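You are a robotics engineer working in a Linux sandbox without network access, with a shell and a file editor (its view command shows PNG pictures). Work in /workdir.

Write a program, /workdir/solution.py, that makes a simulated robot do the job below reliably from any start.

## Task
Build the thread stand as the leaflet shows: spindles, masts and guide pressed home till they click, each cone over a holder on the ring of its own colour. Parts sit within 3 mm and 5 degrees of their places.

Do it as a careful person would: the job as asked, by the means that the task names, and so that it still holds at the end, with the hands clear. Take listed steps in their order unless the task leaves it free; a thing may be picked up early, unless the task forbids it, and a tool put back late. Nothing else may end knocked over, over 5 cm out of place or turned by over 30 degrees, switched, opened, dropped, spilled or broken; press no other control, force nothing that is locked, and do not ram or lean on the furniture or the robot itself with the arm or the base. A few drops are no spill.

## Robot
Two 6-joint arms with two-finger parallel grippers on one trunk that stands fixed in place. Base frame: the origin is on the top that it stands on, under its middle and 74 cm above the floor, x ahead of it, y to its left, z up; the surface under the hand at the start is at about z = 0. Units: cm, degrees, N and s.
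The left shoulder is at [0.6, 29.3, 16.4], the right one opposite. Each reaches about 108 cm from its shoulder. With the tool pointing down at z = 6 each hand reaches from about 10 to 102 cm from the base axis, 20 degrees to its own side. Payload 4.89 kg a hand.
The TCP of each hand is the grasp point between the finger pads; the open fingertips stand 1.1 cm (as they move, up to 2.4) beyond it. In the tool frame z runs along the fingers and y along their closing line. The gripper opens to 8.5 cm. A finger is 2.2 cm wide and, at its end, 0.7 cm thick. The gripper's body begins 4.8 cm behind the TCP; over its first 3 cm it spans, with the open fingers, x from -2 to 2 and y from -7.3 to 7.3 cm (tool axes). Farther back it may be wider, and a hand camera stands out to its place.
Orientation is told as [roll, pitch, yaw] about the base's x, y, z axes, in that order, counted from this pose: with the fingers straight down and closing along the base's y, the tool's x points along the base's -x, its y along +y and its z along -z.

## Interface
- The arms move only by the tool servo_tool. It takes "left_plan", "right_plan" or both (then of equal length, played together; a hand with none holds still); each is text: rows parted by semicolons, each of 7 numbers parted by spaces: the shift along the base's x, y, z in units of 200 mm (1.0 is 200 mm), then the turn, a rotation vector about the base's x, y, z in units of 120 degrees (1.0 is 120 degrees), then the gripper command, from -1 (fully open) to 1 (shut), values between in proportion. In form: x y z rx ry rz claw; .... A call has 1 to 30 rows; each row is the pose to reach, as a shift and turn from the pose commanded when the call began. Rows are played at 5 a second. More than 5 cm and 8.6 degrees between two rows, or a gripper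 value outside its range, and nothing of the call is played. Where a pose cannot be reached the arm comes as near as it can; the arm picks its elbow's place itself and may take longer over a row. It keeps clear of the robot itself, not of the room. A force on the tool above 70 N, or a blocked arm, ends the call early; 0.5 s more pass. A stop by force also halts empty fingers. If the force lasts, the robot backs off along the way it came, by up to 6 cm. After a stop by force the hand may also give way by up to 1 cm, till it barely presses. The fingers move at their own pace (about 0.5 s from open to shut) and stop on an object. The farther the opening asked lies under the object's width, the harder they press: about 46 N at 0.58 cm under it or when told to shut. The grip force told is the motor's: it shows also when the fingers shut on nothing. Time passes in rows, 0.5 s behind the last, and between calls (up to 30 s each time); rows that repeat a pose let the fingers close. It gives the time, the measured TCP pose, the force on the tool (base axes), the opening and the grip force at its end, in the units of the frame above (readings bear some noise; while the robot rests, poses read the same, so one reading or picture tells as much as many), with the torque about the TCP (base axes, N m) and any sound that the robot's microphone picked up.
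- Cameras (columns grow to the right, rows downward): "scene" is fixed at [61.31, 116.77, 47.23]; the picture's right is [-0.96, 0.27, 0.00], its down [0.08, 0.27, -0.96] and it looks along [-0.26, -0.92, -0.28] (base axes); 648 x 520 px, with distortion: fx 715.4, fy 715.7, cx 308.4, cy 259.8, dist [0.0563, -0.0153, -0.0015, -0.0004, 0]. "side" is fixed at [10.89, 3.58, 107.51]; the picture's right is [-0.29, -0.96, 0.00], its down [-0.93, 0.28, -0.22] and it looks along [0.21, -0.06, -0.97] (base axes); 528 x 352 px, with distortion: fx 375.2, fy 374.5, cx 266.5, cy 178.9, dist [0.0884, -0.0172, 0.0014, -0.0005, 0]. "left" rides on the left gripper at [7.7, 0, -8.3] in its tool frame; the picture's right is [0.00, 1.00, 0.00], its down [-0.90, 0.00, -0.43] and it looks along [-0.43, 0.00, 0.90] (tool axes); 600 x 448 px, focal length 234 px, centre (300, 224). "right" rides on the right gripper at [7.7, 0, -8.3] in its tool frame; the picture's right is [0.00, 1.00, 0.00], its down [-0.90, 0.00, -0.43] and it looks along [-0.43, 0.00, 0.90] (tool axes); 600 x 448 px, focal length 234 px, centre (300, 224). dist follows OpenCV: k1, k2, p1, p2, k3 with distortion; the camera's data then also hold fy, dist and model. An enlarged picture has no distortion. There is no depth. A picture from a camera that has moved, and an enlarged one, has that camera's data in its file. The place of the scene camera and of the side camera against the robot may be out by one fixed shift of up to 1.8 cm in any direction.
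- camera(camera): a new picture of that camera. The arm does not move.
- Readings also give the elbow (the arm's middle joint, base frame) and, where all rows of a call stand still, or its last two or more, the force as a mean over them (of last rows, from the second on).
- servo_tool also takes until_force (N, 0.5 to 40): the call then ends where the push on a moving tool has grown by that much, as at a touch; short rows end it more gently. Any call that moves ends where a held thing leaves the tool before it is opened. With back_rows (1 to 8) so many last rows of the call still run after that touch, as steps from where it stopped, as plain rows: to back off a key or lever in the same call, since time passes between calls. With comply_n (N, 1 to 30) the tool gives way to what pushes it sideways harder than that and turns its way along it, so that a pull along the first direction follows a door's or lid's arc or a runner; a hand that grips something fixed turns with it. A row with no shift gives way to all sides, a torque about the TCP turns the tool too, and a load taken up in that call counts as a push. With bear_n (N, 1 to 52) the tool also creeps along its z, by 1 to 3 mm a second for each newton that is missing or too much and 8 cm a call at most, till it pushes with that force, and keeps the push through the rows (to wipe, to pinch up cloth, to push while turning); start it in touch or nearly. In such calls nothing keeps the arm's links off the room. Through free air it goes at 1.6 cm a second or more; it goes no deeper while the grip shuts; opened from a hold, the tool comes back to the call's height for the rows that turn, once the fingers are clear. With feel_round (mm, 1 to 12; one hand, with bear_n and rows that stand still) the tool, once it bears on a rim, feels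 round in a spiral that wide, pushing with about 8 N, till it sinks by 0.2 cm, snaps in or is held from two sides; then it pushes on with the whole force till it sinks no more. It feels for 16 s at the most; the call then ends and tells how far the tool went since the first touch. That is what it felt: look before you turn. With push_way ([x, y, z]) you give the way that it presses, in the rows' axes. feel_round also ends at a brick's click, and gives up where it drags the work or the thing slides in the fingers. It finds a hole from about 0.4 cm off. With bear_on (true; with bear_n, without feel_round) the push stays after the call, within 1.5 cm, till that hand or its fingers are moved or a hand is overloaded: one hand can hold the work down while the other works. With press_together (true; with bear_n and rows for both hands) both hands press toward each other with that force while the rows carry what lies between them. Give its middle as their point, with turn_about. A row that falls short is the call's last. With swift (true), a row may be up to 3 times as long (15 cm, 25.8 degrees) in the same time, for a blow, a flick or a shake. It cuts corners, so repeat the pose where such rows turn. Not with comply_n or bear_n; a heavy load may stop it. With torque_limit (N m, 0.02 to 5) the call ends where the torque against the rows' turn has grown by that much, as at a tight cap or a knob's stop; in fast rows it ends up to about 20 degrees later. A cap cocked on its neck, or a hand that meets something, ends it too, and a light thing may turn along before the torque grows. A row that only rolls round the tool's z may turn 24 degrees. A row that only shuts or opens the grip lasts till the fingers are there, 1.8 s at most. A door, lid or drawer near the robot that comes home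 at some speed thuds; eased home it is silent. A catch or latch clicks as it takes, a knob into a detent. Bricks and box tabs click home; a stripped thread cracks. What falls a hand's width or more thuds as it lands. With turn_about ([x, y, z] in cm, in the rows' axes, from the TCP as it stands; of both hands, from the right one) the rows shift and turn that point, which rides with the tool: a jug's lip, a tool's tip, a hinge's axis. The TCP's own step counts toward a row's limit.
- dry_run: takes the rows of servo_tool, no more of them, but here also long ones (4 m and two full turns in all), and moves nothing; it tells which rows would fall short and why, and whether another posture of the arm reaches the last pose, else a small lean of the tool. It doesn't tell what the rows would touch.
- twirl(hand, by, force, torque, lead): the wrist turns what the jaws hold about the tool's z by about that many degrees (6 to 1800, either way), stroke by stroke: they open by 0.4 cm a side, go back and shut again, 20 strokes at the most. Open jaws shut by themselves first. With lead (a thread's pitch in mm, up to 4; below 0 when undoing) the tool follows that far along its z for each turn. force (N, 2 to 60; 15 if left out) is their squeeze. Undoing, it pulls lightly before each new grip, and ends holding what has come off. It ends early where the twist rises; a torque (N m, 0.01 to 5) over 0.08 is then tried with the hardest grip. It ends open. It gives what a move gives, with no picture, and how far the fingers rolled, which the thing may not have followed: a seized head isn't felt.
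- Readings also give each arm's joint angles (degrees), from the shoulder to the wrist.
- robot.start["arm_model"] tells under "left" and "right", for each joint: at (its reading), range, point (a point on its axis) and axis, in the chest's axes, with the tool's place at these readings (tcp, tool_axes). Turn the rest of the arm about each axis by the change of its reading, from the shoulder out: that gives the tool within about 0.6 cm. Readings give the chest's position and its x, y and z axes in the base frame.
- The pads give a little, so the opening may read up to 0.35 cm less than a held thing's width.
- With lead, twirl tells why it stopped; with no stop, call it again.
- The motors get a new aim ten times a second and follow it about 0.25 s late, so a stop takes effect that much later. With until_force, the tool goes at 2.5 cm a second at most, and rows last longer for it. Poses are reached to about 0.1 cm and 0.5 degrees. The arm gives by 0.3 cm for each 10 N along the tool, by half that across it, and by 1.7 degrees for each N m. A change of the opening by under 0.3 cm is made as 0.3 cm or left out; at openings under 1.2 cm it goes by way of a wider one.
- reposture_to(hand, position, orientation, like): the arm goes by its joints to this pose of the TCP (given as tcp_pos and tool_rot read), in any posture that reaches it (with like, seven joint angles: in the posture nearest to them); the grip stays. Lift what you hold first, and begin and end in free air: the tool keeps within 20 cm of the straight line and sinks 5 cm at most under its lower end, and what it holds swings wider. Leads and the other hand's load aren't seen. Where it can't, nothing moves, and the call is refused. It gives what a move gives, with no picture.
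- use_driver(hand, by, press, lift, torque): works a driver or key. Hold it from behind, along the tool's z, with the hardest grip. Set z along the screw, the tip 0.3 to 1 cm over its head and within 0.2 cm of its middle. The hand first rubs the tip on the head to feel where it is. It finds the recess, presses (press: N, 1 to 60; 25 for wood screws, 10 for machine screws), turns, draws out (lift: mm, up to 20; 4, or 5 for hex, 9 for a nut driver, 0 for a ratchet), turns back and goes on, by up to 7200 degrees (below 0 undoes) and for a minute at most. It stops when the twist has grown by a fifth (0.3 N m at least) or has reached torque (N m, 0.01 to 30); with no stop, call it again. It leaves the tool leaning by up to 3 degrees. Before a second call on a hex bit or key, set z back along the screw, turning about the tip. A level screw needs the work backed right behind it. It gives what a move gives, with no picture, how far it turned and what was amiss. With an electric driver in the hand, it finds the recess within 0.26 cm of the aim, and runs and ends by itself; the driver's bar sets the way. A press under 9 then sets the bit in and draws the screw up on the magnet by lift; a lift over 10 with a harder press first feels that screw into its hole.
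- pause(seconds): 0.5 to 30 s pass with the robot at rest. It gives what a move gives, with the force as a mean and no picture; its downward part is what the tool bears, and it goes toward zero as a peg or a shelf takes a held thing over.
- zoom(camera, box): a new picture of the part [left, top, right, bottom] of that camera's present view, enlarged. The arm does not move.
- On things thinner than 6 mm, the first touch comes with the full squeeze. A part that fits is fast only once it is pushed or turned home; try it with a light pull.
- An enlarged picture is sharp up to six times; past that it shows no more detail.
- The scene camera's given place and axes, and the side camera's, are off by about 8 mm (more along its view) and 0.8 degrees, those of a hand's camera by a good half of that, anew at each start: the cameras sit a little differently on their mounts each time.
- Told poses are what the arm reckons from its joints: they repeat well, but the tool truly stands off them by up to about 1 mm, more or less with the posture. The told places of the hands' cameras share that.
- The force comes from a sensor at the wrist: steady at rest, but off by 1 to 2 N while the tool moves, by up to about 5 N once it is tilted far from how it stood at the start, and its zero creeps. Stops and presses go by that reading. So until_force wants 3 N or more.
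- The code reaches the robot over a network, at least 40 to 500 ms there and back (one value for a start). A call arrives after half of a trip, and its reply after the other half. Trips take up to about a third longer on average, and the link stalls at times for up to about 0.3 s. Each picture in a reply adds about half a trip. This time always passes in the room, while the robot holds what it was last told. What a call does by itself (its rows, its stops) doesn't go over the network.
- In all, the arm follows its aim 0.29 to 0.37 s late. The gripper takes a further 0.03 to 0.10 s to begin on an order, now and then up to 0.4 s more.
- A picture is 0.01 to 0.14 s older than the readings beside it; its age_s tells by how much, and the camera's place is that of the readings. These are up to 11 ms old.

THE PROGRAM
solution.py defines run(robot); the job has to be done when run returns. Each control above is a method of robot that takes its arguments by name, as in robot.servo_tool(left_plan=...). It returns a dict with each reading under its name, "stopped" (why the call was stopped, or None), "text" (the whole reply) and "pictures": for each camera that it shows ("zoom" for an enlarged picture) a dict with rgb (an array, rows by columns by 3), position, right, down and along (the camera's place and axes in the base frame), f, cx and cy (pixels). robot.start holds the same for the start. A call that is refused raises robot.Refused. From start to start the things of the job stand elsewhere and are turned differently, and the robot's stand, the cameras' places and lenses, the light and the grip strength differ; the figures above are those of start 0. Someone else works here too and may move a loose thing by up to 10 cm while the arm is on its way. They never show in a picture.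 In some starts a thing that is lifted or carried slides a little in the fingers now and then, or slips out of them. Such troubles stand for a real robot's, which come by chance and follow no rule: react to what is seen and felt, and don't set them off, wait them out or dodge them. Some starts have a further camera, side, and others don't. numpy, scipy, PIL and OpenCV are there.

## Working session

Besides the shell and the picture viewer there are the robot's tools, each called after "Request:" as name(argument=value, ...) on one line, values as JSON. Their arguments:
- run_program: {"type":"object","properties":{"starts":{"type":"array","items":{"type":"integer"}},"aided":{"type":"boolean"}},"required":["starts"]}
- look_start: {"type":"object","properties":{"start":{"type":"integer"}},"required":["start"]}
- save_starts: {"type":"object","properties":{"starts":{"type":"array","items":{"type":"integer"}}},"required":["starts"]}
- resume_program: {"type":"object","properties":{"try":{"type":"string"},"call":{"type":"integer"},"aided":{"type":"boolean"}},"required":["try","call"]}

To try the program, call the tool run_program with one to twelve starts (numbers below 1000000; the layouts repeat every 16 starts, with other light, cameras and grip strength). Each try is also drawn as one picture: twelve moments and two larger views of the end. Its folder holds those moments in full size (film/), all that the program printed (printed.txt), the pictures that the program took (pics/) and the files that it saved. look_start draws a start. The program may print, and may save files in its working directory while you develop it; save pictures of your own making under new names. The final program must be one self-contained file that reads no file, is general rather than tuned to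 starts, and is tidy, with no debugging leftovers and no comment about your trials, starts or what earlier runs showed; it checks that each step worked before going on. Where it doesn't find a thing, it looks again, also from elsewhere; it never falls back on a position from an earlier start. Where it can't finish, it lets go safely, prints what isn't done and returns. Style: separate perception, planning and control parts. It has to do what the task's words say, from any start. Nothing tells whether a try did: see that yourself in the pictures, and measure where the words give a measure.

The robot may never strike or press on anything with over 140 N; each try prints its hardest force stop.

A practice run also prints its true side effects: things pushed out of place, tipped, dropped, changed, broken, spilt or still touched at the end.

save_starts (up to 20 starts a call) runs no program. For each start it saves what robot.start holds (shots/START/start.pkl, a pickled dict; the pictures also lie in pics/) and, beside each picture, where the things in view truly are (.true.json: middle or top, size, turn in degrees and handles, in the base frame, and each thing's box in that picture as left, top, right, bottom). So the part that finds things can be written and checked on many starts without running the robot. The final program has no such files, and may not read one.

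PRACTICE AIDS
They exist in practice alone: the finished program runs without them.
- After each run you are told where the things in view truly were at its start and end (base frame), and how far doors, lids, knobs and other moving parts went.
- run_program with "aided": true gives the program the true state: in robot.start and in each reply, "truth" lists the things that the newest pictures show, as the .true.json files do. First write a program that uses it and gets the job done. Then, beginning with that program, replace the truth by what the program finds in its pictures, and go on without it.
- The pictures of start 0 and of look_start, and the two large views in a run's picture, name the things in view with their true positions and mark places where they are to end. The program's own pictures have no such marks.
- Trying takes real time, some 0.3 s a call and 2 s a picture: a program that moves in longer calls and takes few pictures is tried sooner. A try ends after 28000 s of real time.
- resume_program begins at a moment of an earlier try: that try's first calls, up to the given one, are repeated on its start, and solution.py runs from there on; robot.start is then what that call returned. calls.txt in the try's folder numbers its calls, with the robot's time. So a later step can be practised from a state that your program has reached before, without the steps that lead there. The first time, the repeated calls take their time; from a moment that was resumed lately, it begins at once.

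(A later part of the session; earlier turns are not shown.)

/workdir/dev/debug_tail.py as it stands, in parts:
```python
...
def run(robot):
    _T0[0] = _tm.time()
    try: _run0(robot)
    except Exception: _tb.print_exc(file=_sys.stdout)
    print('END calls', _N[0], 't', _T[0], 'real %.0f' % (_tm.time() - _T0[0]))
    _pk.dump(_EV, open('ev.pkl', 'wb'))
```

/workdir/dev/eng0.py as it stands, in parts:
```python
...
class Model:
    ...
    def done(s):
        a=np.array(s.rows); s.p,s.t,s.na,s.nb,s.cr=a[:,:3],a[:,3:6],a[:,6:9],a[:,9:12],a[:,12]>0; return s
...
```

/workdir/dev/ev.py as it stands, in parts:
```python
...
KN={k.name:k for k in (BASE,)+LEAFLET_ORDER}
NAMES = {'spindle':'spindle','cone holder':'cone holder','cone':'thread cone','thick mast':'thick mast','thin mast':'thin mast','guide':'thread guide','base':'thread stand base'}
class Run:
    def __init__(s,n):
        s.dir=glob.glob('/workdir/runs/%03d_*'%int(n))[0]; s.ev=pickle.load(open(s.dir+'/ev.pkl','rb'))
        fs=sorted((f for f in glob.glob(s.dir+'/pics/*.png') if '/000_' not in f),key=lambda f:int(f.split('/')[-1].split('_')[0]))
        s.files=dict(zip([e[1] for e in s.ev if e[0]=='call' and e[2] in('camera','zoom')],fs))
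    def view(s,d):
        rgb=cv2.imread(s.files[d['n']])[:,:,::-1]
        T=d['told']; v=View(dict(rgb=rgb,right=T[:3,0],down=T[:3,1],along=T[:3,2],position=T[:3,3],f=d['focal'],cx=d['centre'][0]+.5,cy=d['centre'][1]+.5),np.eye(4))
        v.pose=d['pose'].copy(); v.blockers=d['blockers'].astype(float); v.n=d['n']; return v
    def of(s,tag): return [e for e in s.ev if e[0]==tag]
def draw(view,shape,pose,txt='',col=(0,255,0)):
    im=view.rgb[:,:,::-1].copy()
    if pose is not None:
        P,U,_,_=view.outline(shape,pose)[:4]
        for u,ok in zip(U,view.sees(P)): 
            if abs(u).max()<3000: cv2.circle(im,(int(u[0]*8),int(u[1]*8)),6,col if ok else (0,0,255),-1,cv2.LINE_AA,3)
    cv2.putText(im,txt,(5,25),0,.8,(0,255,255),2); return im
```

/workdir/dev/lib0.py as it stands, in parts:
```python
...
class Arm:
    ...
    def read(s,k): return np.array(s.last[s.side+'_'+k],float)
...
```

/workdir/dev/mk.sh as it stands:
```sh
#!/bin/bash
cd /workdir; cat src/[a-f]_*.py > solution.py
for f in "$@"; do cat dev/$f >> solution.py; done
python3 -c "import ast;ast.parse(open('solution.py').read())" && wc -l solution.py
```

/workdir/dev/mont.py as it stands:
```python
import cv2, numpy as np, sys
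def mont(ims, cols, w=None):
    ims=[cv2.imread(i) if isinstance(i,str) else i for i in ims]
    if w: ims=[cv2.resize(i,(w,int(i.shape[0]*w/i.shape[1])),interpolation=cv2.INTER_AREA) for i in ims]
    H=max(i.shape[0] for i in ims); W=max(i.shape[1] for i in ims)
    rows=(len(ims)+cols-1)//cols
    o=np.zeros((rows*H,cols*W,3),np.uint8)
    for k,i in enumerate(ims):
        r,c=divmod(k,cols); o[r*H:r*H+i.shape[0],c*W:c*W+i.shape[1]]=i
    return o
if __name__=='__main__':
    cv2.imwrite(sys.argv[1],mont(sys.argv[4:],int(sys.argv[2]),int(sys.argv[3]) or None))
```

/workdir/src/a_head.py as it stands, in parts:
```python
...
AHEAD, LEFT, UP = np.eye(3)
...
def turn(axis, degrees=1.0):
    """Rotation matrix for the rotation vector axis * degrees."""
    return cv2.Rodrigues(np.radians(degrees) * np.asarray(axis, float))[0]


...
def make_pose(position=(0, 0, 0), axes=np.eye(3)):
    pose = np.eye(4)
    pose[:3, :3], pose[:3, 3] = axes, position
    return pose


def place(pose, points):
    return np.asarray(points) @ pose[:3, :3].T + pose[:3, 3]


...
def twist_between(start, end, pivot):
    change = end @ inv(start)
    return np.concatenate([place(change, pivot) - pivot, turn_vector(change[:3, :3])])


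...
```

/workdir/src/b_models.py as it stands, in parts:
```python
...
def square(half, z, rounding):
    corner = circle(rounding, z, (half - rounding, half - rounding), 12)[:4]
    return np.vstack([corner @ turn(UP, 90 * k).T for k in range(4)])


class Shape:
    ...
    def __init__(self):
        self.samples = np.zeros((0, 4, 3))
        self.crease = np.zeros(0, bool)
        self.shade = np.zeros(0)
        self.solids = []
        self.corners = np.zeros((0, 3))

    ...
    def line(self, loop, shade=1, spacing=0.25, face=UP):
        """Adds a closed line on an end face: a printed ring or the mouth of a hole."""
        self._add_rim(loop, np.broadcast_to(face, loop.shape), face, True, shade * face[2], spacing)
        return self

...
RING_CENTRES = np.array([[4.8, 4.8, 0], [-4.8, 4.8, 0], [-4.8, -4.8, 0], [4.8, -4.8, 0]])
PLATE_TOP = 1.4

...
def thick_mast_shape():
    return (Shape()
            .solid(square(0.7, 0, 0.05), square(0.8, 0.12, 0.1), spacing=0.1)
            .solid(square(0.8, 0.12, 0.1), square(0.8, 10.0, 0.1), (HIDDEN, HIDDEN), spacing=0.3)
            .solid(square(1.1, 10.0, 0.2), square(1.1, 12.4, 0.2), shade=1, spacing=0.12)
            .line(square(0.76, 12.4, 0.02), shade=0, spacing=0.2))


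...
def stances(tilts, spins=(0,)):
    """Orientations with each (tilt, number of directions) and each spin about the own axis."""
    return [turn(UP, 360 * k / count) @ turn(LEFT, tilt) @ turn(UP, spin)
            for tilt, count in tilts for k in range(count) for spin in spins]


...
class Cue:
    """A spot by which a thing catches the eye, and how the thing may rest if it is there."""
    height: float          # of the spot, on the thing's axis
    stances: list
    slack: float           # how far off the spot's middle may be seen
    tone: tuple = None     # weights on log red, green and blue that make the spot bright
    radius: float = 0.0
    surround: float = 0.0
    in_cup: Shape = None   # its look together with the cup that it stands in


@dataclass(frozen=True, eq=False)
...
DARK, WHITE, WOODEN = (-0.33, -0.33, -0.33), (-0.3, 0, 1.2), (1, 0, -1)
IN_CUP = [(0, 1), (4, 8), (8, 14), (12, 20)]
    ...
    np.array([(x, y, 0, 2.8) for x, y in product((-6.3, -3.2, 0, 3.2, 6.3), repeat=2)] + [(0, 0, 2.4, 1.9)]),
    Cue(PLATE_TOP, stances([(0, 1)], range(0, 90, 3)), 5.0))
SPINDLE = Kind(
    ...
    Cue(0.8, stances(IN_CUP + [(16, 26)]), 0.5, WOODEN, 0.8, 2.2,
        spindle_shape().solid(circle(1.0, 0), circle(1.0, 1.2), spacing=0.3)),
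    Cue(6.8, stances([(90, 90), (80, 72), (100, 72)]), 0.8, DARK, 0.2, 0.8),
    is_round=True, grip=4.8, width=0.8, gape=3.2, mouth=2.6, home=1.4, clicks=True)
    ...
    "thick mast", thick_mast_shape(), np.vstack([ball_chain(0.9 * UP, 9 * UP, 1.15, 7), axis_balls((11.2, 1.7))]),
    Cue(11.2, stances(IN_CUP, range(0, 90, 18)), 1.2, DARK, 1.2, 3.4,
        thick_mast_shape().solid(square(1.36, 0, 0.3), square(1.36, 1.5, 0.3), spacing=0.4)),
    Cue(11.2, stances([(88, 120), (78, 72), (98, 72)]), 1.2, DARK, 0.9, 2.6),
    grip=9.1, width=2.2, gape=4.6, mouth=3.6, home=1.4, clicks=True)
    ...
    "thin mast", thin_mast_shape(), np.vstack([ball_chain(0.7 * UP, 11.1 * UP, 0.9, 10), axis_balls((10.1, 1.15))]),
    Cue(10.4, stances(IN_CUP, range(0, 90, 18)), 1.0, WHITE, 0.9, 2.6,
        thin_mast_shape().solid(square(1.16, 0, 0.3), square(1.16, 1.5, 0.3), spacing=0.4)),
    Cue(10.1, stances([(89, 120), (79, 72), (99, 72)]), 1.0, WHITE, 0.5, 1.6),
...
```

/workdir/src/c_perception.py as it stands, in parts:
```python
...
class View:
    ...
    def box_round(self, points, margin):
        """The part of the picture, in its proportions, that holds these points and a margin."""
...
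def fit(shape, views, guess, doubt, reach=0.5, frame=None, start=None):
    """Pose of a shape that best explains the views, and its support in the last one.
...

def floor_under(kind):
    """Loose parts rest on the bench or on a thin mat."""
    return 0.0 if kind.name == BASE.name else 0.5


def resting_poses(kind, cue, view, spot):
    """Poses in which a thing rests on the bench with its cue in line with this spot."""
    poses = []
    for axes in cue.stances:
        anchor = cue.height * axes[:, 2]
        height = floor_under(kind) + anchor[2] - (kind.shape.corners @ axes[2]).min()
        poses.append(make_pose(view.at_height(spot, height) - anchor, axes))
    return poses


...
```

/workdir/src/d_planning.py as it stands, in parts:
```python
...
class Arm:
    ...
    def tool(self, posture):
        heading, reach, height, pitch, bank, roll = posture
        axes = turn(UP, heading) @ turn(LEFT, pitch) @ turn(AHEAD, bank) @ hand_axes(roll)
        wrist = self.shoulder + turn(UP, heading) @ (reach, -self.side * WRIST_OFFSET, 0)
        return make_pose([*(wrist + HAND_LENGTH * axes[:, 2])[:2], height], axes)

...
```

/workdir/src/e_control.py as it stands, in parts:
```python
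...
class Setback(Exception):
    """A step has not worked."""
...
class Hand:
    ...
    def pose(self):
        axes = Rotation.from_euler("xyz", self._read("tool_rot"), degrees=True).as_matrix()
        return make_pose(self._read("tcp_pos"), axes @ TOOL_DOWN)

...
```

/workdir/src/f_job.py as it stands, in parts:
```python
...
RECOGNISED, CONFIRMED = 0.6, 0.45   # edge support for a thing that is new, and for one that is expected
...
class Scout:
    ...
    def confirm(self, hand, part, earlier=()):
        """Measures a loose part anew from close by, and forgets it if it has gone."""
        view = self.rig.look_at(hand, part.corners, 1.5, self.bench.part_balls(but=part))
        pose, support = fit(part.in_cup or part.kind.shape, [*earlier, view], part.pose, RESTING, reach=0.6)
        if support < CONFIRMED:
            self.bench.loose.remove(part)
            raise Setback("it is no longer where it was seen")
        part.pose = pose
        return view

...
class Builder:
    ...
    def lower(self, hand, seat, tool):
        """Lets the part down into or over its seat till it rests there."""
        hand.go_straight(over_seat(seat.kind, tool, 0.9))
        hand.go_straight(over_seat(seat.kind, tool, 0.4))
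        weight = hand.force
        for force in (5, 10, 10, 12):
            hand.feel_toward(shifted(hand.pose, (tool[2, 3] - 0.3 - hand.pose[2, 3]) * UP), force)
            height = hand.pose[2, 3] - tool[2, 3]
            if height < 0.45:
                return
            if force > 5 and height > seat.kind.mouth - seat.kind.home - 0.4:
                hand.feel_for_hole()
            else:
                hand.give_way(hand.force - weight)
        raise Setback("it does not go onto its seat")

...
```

Request:
run_program(starts=[4,6,7,11], aided=true)

```text
start 4: the program ran to its end; ended at 126 s after 119 calls; force stops 0; side effects: none; picture: runs/007_start4/film.png
truly, at the start (base frame, cm): thread stand base middle [40.6, -1.3, 1.8], turned 5.0 degrees; cone holder middle [7.9, -27.1, 1.8], turned 124.0 degrees; thread cone middle [43.7, 15.0, 5.9], turned 62.0 degrees; cone holder middle [29.6, -32.7, 2.6], turned -164.0 degrees; thread cone middle [39.0, 34.7, 5.9], turned -35.0 degrees; cone holder middle [17.6, -31.3, 1.8], turned -111.0 degrees; thread cone middle [47.7, 40.3, 5.9], turned -101.0 degrees; cone holder middle [20.4, -12.8, 2.2], turned -162.0 degrees; thread cone middle [44.6, 25.9, 5.9], turned -89.0 degrees; spindle middle [34.5, -19.6, 4.9], turned 90.0 degrees; spindle middle [34.5, -26.2, 4.9], turned 90.0 degrees; spindle middle [34.5, -32.8, 4.9], turned 90.0 degrees; spindle middle [34.5, -39.4, 4.9], turned 90.0 degrees; thick mast middle [44.0, -24.0, 7.0], turned -90.0 degrees; thin mast middle [44.0, -35.0, 6.7], turned -90.0 degrees; thread guide middle [11.7, 26.0, 1.6], turned -62.0 degrees
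truly, at the end (base frame, cm): thread stand base middle [40.6, -1.3, 1.8], turned 5.0 degrees; cone holder middle [7.9, -27.1, 1.8], turned 124.0 degrees; thread cone middle [43.7, 15.0, 5.9], turned 62.0 degrees; cone holder middle [29.6, -32.7, 2.6], turned -164.0 degrees; thread cone middle [39.0, 34.7, 5.9], turned -35.0 degrees; cone holder middle [17.6, -31.3, 1.8], turned -111.0 degrees; thread cone middle [47.7, 40.3, 5.9], turned -101.0 degrees; cone holder middle [20.4, -12.8, 2.2], turned -162.0 degrees; thread cone middle [44.6, 25.9, 5.9], turned -89.0 degrees; spindle middle [34.5, -19.6, 4.9], turned 90.0 degrees; spindle middle [34.5, -26.2, 4.9], turned 90.0 degrees; spindle middle [34.5, -32.8, 4.9], turned 90.0 degrees; spindle middle [34.5, -39.4, 4.9], turned 90.0 degrees; thick mast middle [44.0, -24.0, 7.0], turned -90.0 degrees; thin mast middle [44.0, -35.0, 6.7], turned -90.0 degrees; thread guide middle [11.7, 26.0, 1.6], turned -62.0 degrees
3.88 -17.22   2.3 ] sup 0.20 
  #72 recognise guide/0 at [11.8  25.88  2.9 ] sup 0.75 [11.69 25.99  1.54] tilt 0.6 ERR [-0.01 -0.01 -0.06] true tilt 0 dyaw -0.0
MISSING [('thin mast', None), ('cone holder', None)]
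LOOKOUT right [ 24.42 -17.69  28.01]
  #76 recognise thin mast/0 at [31.02 -7.17 10.9 ] sup 0.29 
  #77 recognise thin mast/0 at [ 35.14 -11.6   10.9 ] sup 0.34 
  #78 recognise thin mast/0 at [33.31 -9.31 10.9 ] sup 0.27 
  #79 recognise cone holder/0 at [  8.92 -26.74   2.3 ] sup 0.95 [  8.08 -27.1    2.09] tilt 0.8 ERR [0.18 0.   0.29] true tilt 0
MISSING [('thin mast', None)]
LOOKOUT left [24.35 17.67 27.97]
  #83 recognise thin mast/0 at [42.44 15.35 10.9 ] sup 0.32 
  #84 recognise thin mast/0 at [41.53 18.09 10.9 ] sup 0.34 
  #85 recognise thin mast/0 at [35.27  8.93 10.9 ] sup 0.31 
MISSING [('thin mast', None)]
LOOKOUT right [ 50.3  -11.75  30.07]
  #89 recognise thin mast/0 at [44.29 24.47 10.9 ] sup 0.36 
  #90 recognise thin mast/0 at [43.68 13.66 10.9 ] sup 0.24 
  #91 recognise thin mast/0 at [38.73 -8.14 10.9 ] sup 0.00 
MISSING [('thin mast', None)]
LOOKOUT left [50.32 11.72 30.07]
  #95 recognise thin mast/0 at [39.49 33.5  10.9 ] sup 0.11 
  #96 recognise thin mast/0 at [45.83 -1.11 10.9 ] sup 0.26 
  #97 recognise thin mast/0 at [46.76 39.21 10.9 ] sup 0.23 
MISSING [('thin mast', None)]
LOOKOUT right [ 33.1  -38.06  26.02]
  #101 recognise thin mast/0 at [ 41.12 -25.11  10.9 ] sup 0.24 
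  #102 recognise thin mast/0 at [ 43.82 -34.42  10.9 ] sup 0.75 [ 44.32 -34.85   6.63] tilt 3.1 ERR [ 0.32  0.15 -0.07] true tilt 0 dyaw 1.0
MISSING []
LOOKOUT left [33.16 38.04 26.01]
MISSING []
LOOKOUT right [ 55.09 -36.07  27.94]
MISSING []
LOOKOUT left [55.13 35.99 27.99]
MISSING []
LOOKOUT right [26.17 -2.12 27.96]
MISSING []
LOOKOUT left [26.24  2.11 27.99]
MISSING []
FOUND spindle None [ 34.79 -39.49   4.51]
FOUND spindle None [ 34.77 -32.81   4.49]
FOUND spindle None [ 34.71 -26.13   4.54]
FOUND spindle None [ 34.66 -19.47   4.58]
FOUND cone red [43.56 15.04  5.97]
FOUND thick mast None [ 44.52 -23.79   6.38]
FOUND cone holder None [ 20.33 -12.92   2.31]
FOUND cone holder None [ 17.67 -31.34   2.04]
FOUND cone holder None [ 29.69 -32.69   2.71]
FOUND cone blue [47.68 40.37  5.95]
FOUND cone green [44.59 26.    5.97]
FOUND cone yellow [39.02 34.78  5.95]
FOUND guide None [11.69 25.99  1.54]
FOUND cone holder None [  8.08 -27.1    2.09]
FOUND thin mast None [ 44.32 -34.85   6.63]
The thread stand is built.
END calls 119 t 125.8 real 169

start 6: the program ran to its end; ended at 147 s after 114 calls; force stops 0; side effects: none; picture: runs/007_start6/film.png
truly, at the start (base frame, cm): thread stand base middle [36.8, -0.1, 1.8], turned 36.0 degrees; cone holder middle [22.1, -18.4, 2.6], turned -143.0 degrees; thread cone middle [36.0, 18.5, 5.9], turned 90.0 degrees; cone holder middle [26.8, -29.2, 2.6], turned -125.0 degrees; thread cone middle [41.6, 44.7, 5.7], turned 29.0 degrees; cone holder middle [17.5, -31.7, 2.2], turned -123.0 degrees; thread cone middle [53.2, 35.4, 5.7], turned 53.0 degrees; cone holder middle [20.4, -39.9, 2.6], turned -70.0 degrees; thread cone middle [48.3, 25.1, 5.9], turned 6.0 degrees; spindle middle [34.1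, -22.6, 4.9], turned 85.0 degrees; spindle middle [33.5, -29.2, 4.9], turned 85.0 degrees; spindle middle [33.0, -35.7, 4.9], turned 85.0 degrees; spindle middle [32.4, -42.3, 4.9], turned 85.0 degrees; thick mast middle [43.2, -27.8, 7.0], turned -95.0 degrees; thin mast middle [42.3, -38.7, 6.7], turned -95.0 degrees; thread guide middle [19.7, 28.3, 2.2], turned -112.0 degrees
truly, at the end (base frame, cm): thread stand base middle [36.8, -0.1, 1.8], turned 36.0 degrees; cone holder middle [22.1, -18.4, 2.6], turned -143.0 degrees; thread cone middle [36.0, 18.5, 5.9], turned 90.0 degrees; cone holder middle [26.8, -29.2, 2.6], turned -125.0 degrees; thread cone middle [41.6, 44.7, 5.7], turned 29.0 degrees; cone holder middle [17.5, -31.7, 2.2], turned -123.0 degrees; thread cone middle [53.2, 35.4, 5.7], turned 53.0 degrees; cone holder middle [20.4, -39.9, 2.6], turned -70.0 degrees; thread cone middle [48.3, 25.1, 5.9], turned 6.0 degrees; spindle middle [34.1, -22.6, 4.9], turned 85.0 degrees; spindle middle [33.5, -29.2, 4.9], turned 85.0 degrees; spindle middle [33.0, -35.7, 4.9], turned 85.0 degrees; spindle middle [32.4, -42.3, 4.9], turned 85.0 degrees; thick mast middle [43.2, -27.8, 7.0], turned -95.0 degrees; thin mast middle [42.3, -38.7, 6.7], turned -95.0 degrees; thread guide middle [19.7, 28.3, 2.2], turned -112.0 degrees
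6 10.9 ] sup 0.16 
  #68 recognise cone holder/0 at [54.71 -8.89  2.3 ] sup 0.33 
  #69 recognise cone holder/0 at [ 8.3  33.96  2.3 ] sup 0.38 
  #70 recognise cone holder/0 at [63.84 20.87  2.3 ] sup 0.31 
  #71 recognise guide/0 at [19.61 28.22  2.9 ] sup 0.82 [19.68 28.27  2.18] tilt 13.3 ERR [-0.02 -0.03 -0.02] true tilt 14 dyaw -0.5
MISSING [('cone', 'yellow'), ('thin mast', None), ('cone holder', None)]
LOOKOUT right [ 24.29 -17.72  28.02]
  #75 recognise thin mast/0 at [29.12 -1.38 10.9 ] sup 0.18 
  #76 recognise thin mast/0 at [ 32.47 -10.06  10.9 ] sup 0.25 
  #77 recognise thin mast/0 at [ 41.45 -25.59  10.9 ] sup 0.19 
  #78 recognise cone holder/0 at [ 26.77 -28.33   2.3 ] sup 0.89 [ 26.77 -29.19   2.76] tilt 0.3 ERR [-0.03  0.01  0.16] true tilt 0
MISSING [('cone', 'yellow'), ('thin mast', None)]
LOOKOUT left [24.3  17.71 28.02]
  #82 recognise cone/0 at [41.42 44.14  4.9 ] sup 0.91 [41.6  44.61  5.65] tilt 15.6 ERR [-0.   -0.09 -0.05] true tilt 16
  #83 recognise thin mast/0 at [40.76 44.77 10.9 ] sup 0.39 
  #84 recognise thin mast/0 at [33.43 21.27 10.9 ] sup 0.34 
  #85 recognise thin mast/0 at [28.24  5.55 10.9 ] sup 0.29 
MISSING [('thin mast', None)]
LOOKOUT right [ 50.34 -11.74  29.99]
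  #89 recognise thin mast/0 at [47.69 23.82 10.9 ] sup 0.34 
  #90 recognise thin mast/0 at [38.15 -8.5  10.9 ] sup 0.00 
  #91 recognise thin mast/0 at [ 42.3  -38.51  10.9 ] sup 0.88 [ 42.25 -38.8    6.56] tilt 0.3 ERR [-0.05 -0.1  -0.14] true tilt 0 dyaw 0.4
MISSING []
LOOKOUT left [50.3  11.71 29.99]
MISSING []
LOOKOUT right [ 33.08 -38.05  26.  ]
MISSING []
LOOKOUT left [33.16 38.08 26.03]
MISSING []
LOOKOUT right [ 55.04 -35.96  28.07]
MISSING []
LOOKOUT left [55.1  36.   27.99]
MISSING []
LOOKOUT right [26.23 -2.11 27.96]
MISSING []
LOOKOUT left [26.29  2.14 28.04]
MISSING []
FOUND spindle None [ 33.11 -35.8    4.54]
FOUND spindle None [ 32.6  -42.48   4.44]
FOUND spindle None [ 33.7  -29.15   4.42]
FOUND spindle None [ 34.2  -22.51   4.51]
FOUND thick mast None [ 43.67 -27.69   6.29]
FOUND cone holder None [ 17.51 -31.68   2.37]
FOUND cone holder None [ 22.04 -18.45   2.82]
FOUND cone holder None [ 20.4  -39.94   2.55]
FOUND cone blue [53.23 35.32  5.65]
FOUND cone green [48.39 25.02  5.85]
FOUND cone red [36.01 18.42  5.91]
FOUND guide None [19.68 28.27  2.18]
FOUND cone holder None [ 26.77 -29.19   2.76]
FOUND cone yellow [41.6  44.61  5.65]
FOUND thin mast None [ 42.25 -38.8    6.56]
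The thread stand is built.
END calls 114 t 146.8 real 180

start 7: the program ran to its end; ended at 160 s after 119 calls; force stops 0; side effects: none; picture: runs/007_start7/film.png
truly, at the start (base frame, cm): thread stand base middle [25.4, 1.1, 1.8], turned 87.0 degrees; cone holder middle [3.6, -18.6, 1.8], turned -42.0 degrees; thread cone middle [31.5, 19.1, 5.9], turned -92.0 degrees; cone holder middle [25.4, -21.7, 2.6], turned 102.0 degrees; thread cone middle [32.1, 47.6, 5.9], turned -45.0 degrees; cone holder middle [21.4, -31.9, 2.6], turned -76.0 degrees; thread cone middle [42.3, 37.9, 5.9], turned 169.0 degrees; cone holder middle [0.1, -28.0, 1.8], turned -167.0 degrees; thread cone middle [39.5, 28.8, 5.9], turned 90.0 degrees; spindle middle [29.5, -14.6, 4.9], turned 90.0 degrees; spindle middle [29.5, -21.2, 4.9], turned 90.0 degrees; spindle middle [29.5, -27.8, 4.9], turned 90.0 degrees; spindle middle [29.5, -34.4, 4.9], turned 90.0 degrees; thick mast middle [39.0, -19.0, 7.0], turned -90.0 degrees; thin mast middle [39.0, -30.0, 6.7], turned -90.0 degrees; thread guide middle [18.6, 30.6, 2.4], turned -80.0 degrees
truly, at the end (base frame, cm): thread stand base middle [25.4, 1.1, 1.8], turned 87.0 degrees; cone holder middle [3.6, -18.6, 1.8], turned -42.0 degrees; thread cone middle [31.5, 19.1, 5.9], turned -92.0 degrees; cone holder middle [25.4, -21.7, 2.6], turned 102.0 degrees; thread cone middle [32.1, 47.6, 5.9], turned -45.0 degrees; cone holder middle [21.4, -31.9, 2.6], turned -76.0 degrees; thread cone middle [42.3, 37.9, 5.9], turned 169.0 degrees; cone holder middle [0.1, -28.0, 1.8], turned -167.0 degrees; thread cone middle [39.5, 28.8, 5.9], turned 90.0 degrees; spindle middle [29.5, -14.6, 4.9],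 turned 90.0 degrees; spindle middle [29.5, -21.2, 4.9], turned 90.0 degrees; spindle middle [29.5, -27.8, 4.9], turned 90.0 degrees; spindle middle [29.5, -34.4, 4.9], turned 90.0 degrees; thick mast middle [39.0, -19.0, 7.0], turned -90.0 degrees; thin mast middle [39.0, -30.0, 6.7], turned -90.0 degrees; thread guide middle [18.6, 30.6, 2.4], turned -80.0 degrees
w 0.3
MISSING [('thick mast', None), ('thin mast', None), ('cone holder', None)]
LOOKOUT right [ 24.32 -17.65  28.  ]
  #78 recognise thick mast/0 at [  9.25 -18.95  11.7 ] sup 0.34 
  #79 recognise thick mast/0 at [  5.23 -26.25  11.7 ] sup 0.33 
  #80 recognise thick mast/0 at [ 22.05 -28.03  11.7 ] sup 0.28 
  #81 recognise thin mast/0 at [28.31 -7.61 10.9 ] sup 0.26 
  #82 recognise thin mast/0 at [ 39.18 -29.5   10.9 ] sup 0.72 [ 38.95 -29.93   6.71] tilt 0.2 ERR [-0.05  0.07  0.01] true tilt 0 dyaw 0.3
  #83 recognise cone holder/0 at [  4.74 -18.8    2.3 ] sup 0.93 [  3.71 -18.6    2.08] tilt 0.8 ERR [ 0.11 -0.    0.28] true tilt 0
  #84 recognise cone holder/0 at [ -0.42 -28.53   2.3 ] sup 0.89 [  0.16 -27.95   1.94] tilt 0.6 ERR [0.06 0.05 0.14] true tilt 0
  #85 recognise cone holder/0 at [ 21.61 -30.91   2.3 ] sup 0.95 [ 21.39 -31.78   2.85] tilt 0.5 ERR [-0.01  0.12  0.25] true tilt 0
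MISSING [('thick mast', None)]
LOOKOUT left [24.34 17.73 27.99]
  #89 recognise thick mast/0 at [ 9.08 -7.62 11.7 ] sup 0.28 
  #90 recognise thick mast/0 at [36.45 32.25 11.7 ] sup 0.29 
  #91 recognise thick mast/0 at [35.12 27.25 11.7 ] sup 0.35 
MISSING [('thick mast', None)]
LOOKOUT right [ 50.3  -11.7   30.07]
  #95 recognise thick mast/0 at [ 31.13 -19.12  11.7 ] sup 0.40 
  #96 recognise thick mast/0 at [ 28.26 -27.12  11.7 ] sup 0.30 
  #97 recognise thick mast/0 at [59.93 33.05 11.7 ] sup 0.27 
MISSING [('thick mast', None)]
LOOKOUT left [50.35 11.7  30.03]
  #101 recognise thick mast/0 at [ 38.67 -20.5   11.7 ] sup 0.87 [ 38.87 -19.5    6.48] tilt 1.1 ERR [-0.13 -0.5  -0.52] true tilt 0 dyaw 0.0
MISSING []
LOOKOUT right [ 33.08 -38.04  25.97]
MISSING []
LOOKOUT left [33.15 38.   26.02]
MISSING []
LOOKOUT right [26.18 -2.11 27.99]
MISSING []
LOOKOUT left [26.19  2.17 28.04]
MISSING []
FOUND spindle None [ 29.58 -14.45   4.62]
FOUND spindle None [ 29.61 -27.77   4.49]
FOUND spindle None [ 29.59 -34.43   4.59]
FOUND spindle None [ 29.6  -21.09   4.53]
FOUND cone holder None [ 25.36 -21.73   2.95]
FOUND cone blue [42.39 37.94  5.85]
FOUND cone green [39.53 28.79  5.94]
FOUND cone red [31.55 19.02  5.8 ]
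FOUND cone yellow [32.11 47.65  5.91]
FOUND guide None [18.57 30.58  2.4 ]
FOUND thin mast None [ 38.95 -29.93   6.71]
FOUND cone holder None [  3.71 -18.6    2.08]
FOUND cone holder None [  0.16 -27.95   1.94]
FOUND cone holder None [ 21.39 -31.78   2.85]
FOUND thick mast None [ 38.87 -19.5    6.48]
The thread stand is built.
END calls 119 t 159.6 real 202

start 11: the program ran to its end; ended at 129 s after 105 calls; force stops 0; side effects: none; picture: runs/007_start11/film.png
truly, at the start (base frame, cm): thread stand base middle [27.2, -10.7, 1.8], turned 38.0 degrees; cone holder middle [22.0, -30.0, 2.6], turned 104.0 degrees; thread cone middle [47.7, 0.4, 5.4], turned 76.0 degrees; cone holder middle [17.7, -36.0, 1.8], turned -151.0 degrees; thread cone middle [35.7, 17.3, 5.9], turned 92.0 degrees; cone holder middle [29.8, -39.1, 2.6], turned -25.0 degrees; thread cone middle [45.3, 14.2, 5.9], turned 32.0 degrees; cone holder middle [28.8, -49.3, 2.6], turned -46.0 degrees; thread cone middle [37.1, 35.4, 5.6], turned 102.0 degrees; spindle middle [34.5, -29.6, 4.9], turned 90.0 degrees; spindle middle [34.5, -36.2, 4.9], turned 90.0 degrees; spindle middle [34.5, -42.8, 4.9], turned 90.0 degrees; spindle middle [34.5, -49.4, 4.9], turned 90.0 degrees; thick mast middle [44.0, -34.0, 7.0], turned -90.0 degrees; thin mast middle [44.0, -45.0, 6.7], turned -90.0 degrees; thread guide middle [17.4, 21.8, 1.6], turned -135.0 degrees
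truly, at the end (base frame, cm): thread stand base middle [27.2, -10.7, 1.8], turned 38.0 degrees; cone holder middle [22.0, -30.0, 2.6], turned 104.0 degrees; thread cone middle [47.7, 0.4, 5.4], turned 76.0 degrees; cone holder middle [17.7, -36.0, 1.8], turned -151.0 degrees; thread cone middle [35.7, 17.3, 5.9], turned 92.0 degrees; cone holder middle [29.8, -39.1, 2.6], turned -25.0 degrees; thread cone middle [45.3, 14.2, 5.9], turned 32.0 degrees; cone holder middle [28.8, -49.3, 2.6], turned -46.0 degrees; thread cone middle [37.1, 35.4, 5.6], turned 102.0 degrees; spindle middle [34.5, -29.6, 4.9], turned 90.0 degrees; spindle middle [34.5, -36.2, 4.9], turned 90.0 degrees; spindle middle [34.5, -42.8, 4.9], turned 90.0 degrees; spindle middle [34.5, -49.4, 4.9], turned 90.0 degrees; thick mast middle [44.0, -34.0, 7.0], turned -90.0 degrees; thin mast middle [44.0, -45.0, 6.7], turned -90.0 degrees; thread guide middle [17.4, 21.8, 1.6], turned -135.0 degrees
 [37.07 35.38  5.66] tilt 10.9 ERR [-0.03 -0.02  0.06] true tilt 11
  #61 recognise cone/0 at [34.94 17.95  4.9 ] sup 0.89 [35.8  17.29  5.93] tilt 0.6 ERR [ 0.1  -0.01  0.03] true tilt 0
  #62 recognise thin mast/0 at [52.55 12.31 10.9 ] sup 0.40 
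  #63 recognise thin mast/0 at [44.04  7.9  10.9 ] sup 0.24 
  #64 recognise thin mast/0 at [ 54.07 -14.91  10.9 ] sup 0.27 
  #65 recognise cone holder/0 at [ 8.49 33.76  2.3 ] sup 0.40 
  #66 recognise cone holder/0 at [ 54.92 -18.81   2.3 ] sup 0.27 
  #67 recognise cone holder/0 at [ 55.31 -22.78   2.3 ] sup 0.34 
  #68 recognise guide/0 at [50.84  1.68  2.9 ] sup 0.08 
  #69 recognise guide/0 at [17.46 21.78  2.9 ] sup 0.83 [17.42 21.73  1.51] tilt 0.6 ERR [ 0.02 -0.07 -0.09] true tilt 0 dyaw 0.2
MISSING [('cone', 'blue'), ('thin mast', None), ('cone holder', None)]
LOOKOUT right [ 24.37 -17.69  27.98]
  #73 recognise thin mast/0 at [ 44.18 -44.65  10.9 ] sup 0.85 [ 44.28 -44.91   6.56] tilt 0.3 ERR [ 0.28  0.09 -0.14] true tilt 0 dyaw 0.2
  #74 recognise cone holder/0 at [ 22.6  -28.92   2.3 ] sup 0.89 [ 22.12 -29.91   2.86] tilt 0.3 ERR [0.12 0.09 0.26] true tilt 0
MISSING [('cone', 'blue')]
LOOKOUT left [24.35 17.76 27.97]
  #78 recognise cone/0 at [43.31 14.41  4.9 ] sup 0.34 
  #79 recognise cone/0 at [27.98 -0.74  4.9 ] sup 0.25 
MISSING [('cone', 'blue')]
LOOKOUT right [ 50.33 -11.64  30.  ]
  #83 recognise cone/0 at [44.92 13.95  4.9 ] sup 0.87 [45.18 14.31  5.94] tilt 0.8 ERR [-0.12  0.11  0.04] true tilt 0
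MISSING []
LOOKOUT left [50.31 11.76 30.01]
MISSING []
LOOKOUT right [ 33.06 -38.07  26.07]
MISSING []
LOOKOUT left [33.07 38.03 26.04]
MISSING []
LOOKOUT right [ 55.16 -35.92  28.04]
MISSING []
LOOKOUT left [55.16 35.97 27.99]
MISSING []
LOOKOUT right [26.19 -2.18 27.98]
MISSING []
LOOKOUT left [26.17  2.12 28.04]
MISSING []
FOUND spindle None [ 34.89 -42.92   4.51]
FOUND spindle None [ 34.84 -36.23   4.51]
FOUND spindle None [ 34.94 -49.62   4.49]
FOUND spindle None [ 34.77 -29.55   4.55]
FOUND cone red [47.37  0.34  5.68]
FOUND thick mast None [ 44.63 -33.99   6.39]
FOUND cone holder None [ 29.03 -49.25   2.72]
FOUND cone holder None [ 29.92 -39.02   2.88]
FOUND cone holder None [ 17.87 -36.01   2.27]
FOUND cone green [37.07 35.38  5.66]
FOUND cone yellow [35.8  17.29  5.93]
FOUND guide None [17.42 21.73  1.51]
FOUND thin mast None [ 44.28 -44.91   6.56]
FOUND cone holder None [ 22.12 -29.91   2.86]
FOUND cone blue [45.18 14.31  5.94]
The thread stand is built.
END calls 105 t 128.4 real 159
```

```bash
cd /workdir && python3 - <<'EOF'
p='src/b_models.py'; s=open(p).read()
s=s.replace("Cue(11.2, stances(IN_CUP, range(0, 90, 18)), 1.2, DARK, 1.2, 3.4,","Cue(0.8, stances(IN_CUP, range(0, 90, 18)), 1.1, WOODEN, 1.2, 2.8,")
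s=s.replace("Cue(10.4, stances(IN_CUP, range(0, 90, 18)), 1.0, WHITE, 0.9, 2.6,","Cue(0.8, stances(IN_CUP, range(0, 90, 18)), 1.0, WOODEN, 1.2, 2.8,")
s=s.replace("    in_cup: Shape = None   # its look together with the cup that it stands in\n","    in_cup: Shape = None   # its look together with the cup that it stands in\n    floor: float = 0.5     # loose parts rest on the bench or on a thin mat\n")
s=s.replace("range(0, 90, 3)), 5.0))","range(0, 90, 3)), 5.0, floor=0.0))")
s=s.replace("spacing=0.3)),\n    Cue(6.8","spacing=0.3), MAT_TOP),\n    Cue(6.8").replace("spacing=0.4)),\n    Cue(1","spacing=0.4), MAT_TOP),\n    Cue(1")
s=s.replace("PLATE_TOP = 1.4","PLATE_TOP, MAT_TOP = 1.4, 0.8")
open(p,'w').write(s)
p='src/c_perception.py'; s=open(p).read()
a=s.index("def floor_under"); b=s.index("def resting_poses"); s=s[:a]+s[b:]
s=s.replace("floor_under(kind)","cue.floor"); open(p,'w').write(s)
p='src/f_job.py'; s=open(p).read(); s=s.replace("floor_under(kind)","cue.floor"); open(p,'w').write(s)
p='dev/ev.py'; s=open(p).read()
s=s.replace("def __init__(s,n):","def __init__(s,n,st='*'):").replace("'/workdir/runs/%03d_*'%int(n)","'/workdir/runs/%03d_start%s'%(int(n),st)"); open(p,'w').write(s)
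p='dev/debug_tail.py'; s=open(p).read()
s=s.replace("    _T0[0] = _tm.time()\n","    _T0[0] = _tm.time()\n    global print\n    import builtins as _b; _f = open('log.txt', 'w')\n    def print(*a, **k):\n        _b.print(*a, file=_f, flush=True)\n        if isinstance(a[0], str) and not a[0].startswith((' ', '==')): _b.print(*[str(x)[:150] for x in a])\n")
s=s.replace("_tb.print_exc(file=_sys.stdout)","print(' ' + _tb.format_exc()); print('CRASH', _tb.format_exc()[-150:])")
open(p,'w').write(s)
EOF
cat > dev/s1.py <<'EOF'
from ev import *
ims=[]
for st in (4,6,11):
  R=Run(7,st); done=set()
  for e in R.of('rec'):
    if e[1] in('thick mast','thin mast','spindle') and e[5][1]>.6 and e[1] not in done:
        done.add(e[1]); K=KN[e[1]]; v=R.view(e[3])
        t=min((t for t in e[6] if t['name']==NAMES[e[1]]),key=lambda t:norm(t['centre']-e[5][0][:3,3]))
        P=make_pose(t['centre']-K.middle,turn(UP,t['yaw']))
        p,s=fit(K.standing.in_cup,[v],P,np.array([1,1,.01,8,8,8]),reach=.3); print(st,e[1],s,twist_between(P,p,P[:3,3]))
        b=v.box_round(place(p,K.shape.corners),1.); 
        v.rgb=cv2.resize(v.rgb[b[1]:b[3],b[0]:b[2]],(600,448),interpolation=cv2.INTER_CUBIC); k=600/(b[2]-b[0]); v.centre=(v.centre+.5-b[:2])*k-.5; v.focal*=k
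        ims.append(draw(v,K.standing.in_cup,p,'%.2f'%s))
cv2.imwrite('b.png',mont(ims,3,520))
EOF
cd dev; python3 s1.py
```

```text
4 spindle 0.802547770700637 [ 0.14  0.02 -0.    0.01 -0.05  1.1 ]
4 thick mast 0.7777777777777778 [ 0.07  0.13 -0.    0.24  0.04  1.21]
4 thin mast 0.7115384615384616 [0.04 0.12 0.   0.3  0.03 0.55]
6 spindle 0.8387096774193549 [-0.03 -0.03 -0.    0.01  0.05 -0.35]
6 thick mast 0.7453703703703703 [-0.06  0.12 -0.    0.35  0.09  1.97]
6 thin mast 0.8773584905660378 [-0.06 -0.    0.   -0.06  0.25 -0.14]
11 spindle 0.8757763975155279 [ 0.22  0.04 -0.    0.12 -0.04  0.01]
11 thick mast 0.8148148148148148 [ 0.17  0.08 -0.   -0.16  0.03 -0.98]
11 thin mast 0.8502415458937198 [0.18 0.21 0.   0.05 0.   0.08]
```

View /workdir/dev/b.png

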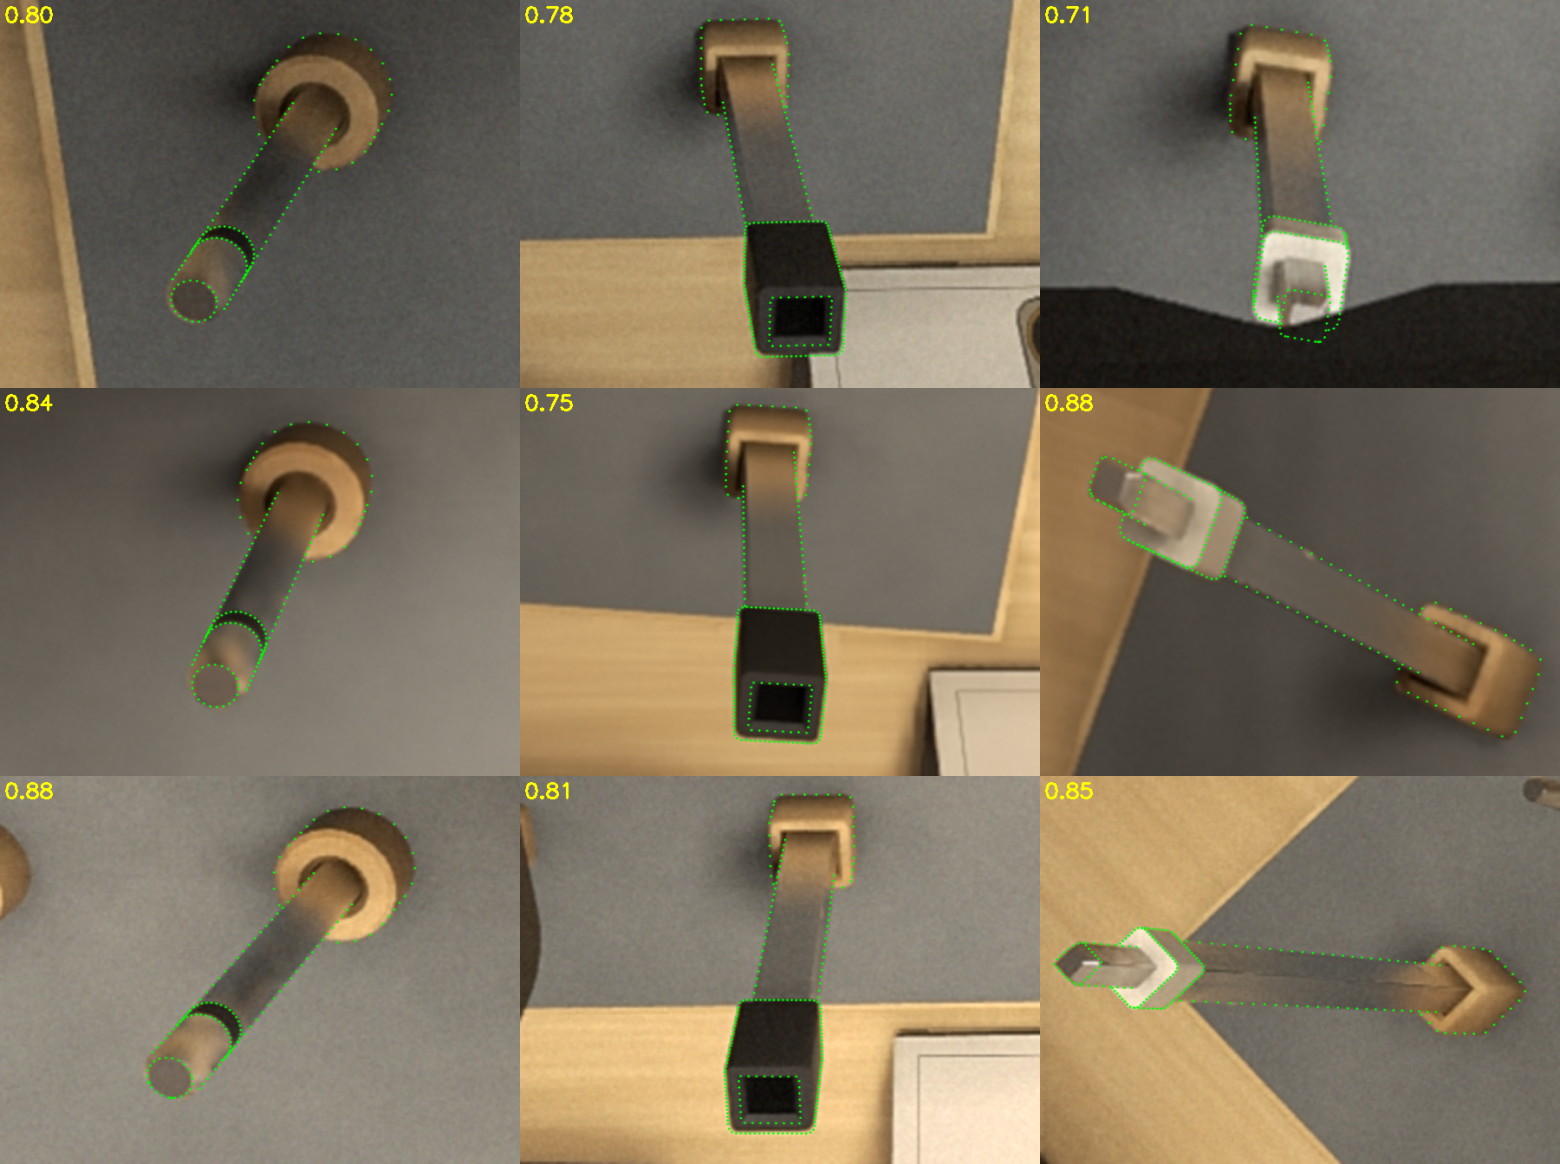

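```bash
cd /workdir && python3 - <<'EOF'
p='src/b_models.py'; s=open(p).read()
s=s.replace(".line(square(0.76, 12.4, 0.02), shade=0, spacing=0.2)",".line(square(0.66, 12.4, 0.02), spacing=0.25)")
s=s.replace("square(1.36, 1.5, 0.3)","square(1.36, 1.6, 0.3)").replace("square(1.16, 1.5, 0.3)","square(1.16, 1.6, 0.3)")
open(p,'w').write(s)
p='src/f_job.py'; s=open(p).read()
s=s.replace('''        if support < CONFIRMED:
            raise Setback("it cannot be made''','''        if support < 0.3:
            raise Setback("it cannot be made''')
s=s.replace("(tool[2, 3] - 0.3 - hand.pose[2, 3]) * UP), force)","(tool[2, 3] - 0.3 - hand.pose[2, 3]) * UP), force, 0.25)")
open(p,'w').write(s)
EOF
dev/mk.sh debug_tail.py; python3 -c "import solution"
```

```text
1557 solution.py
```

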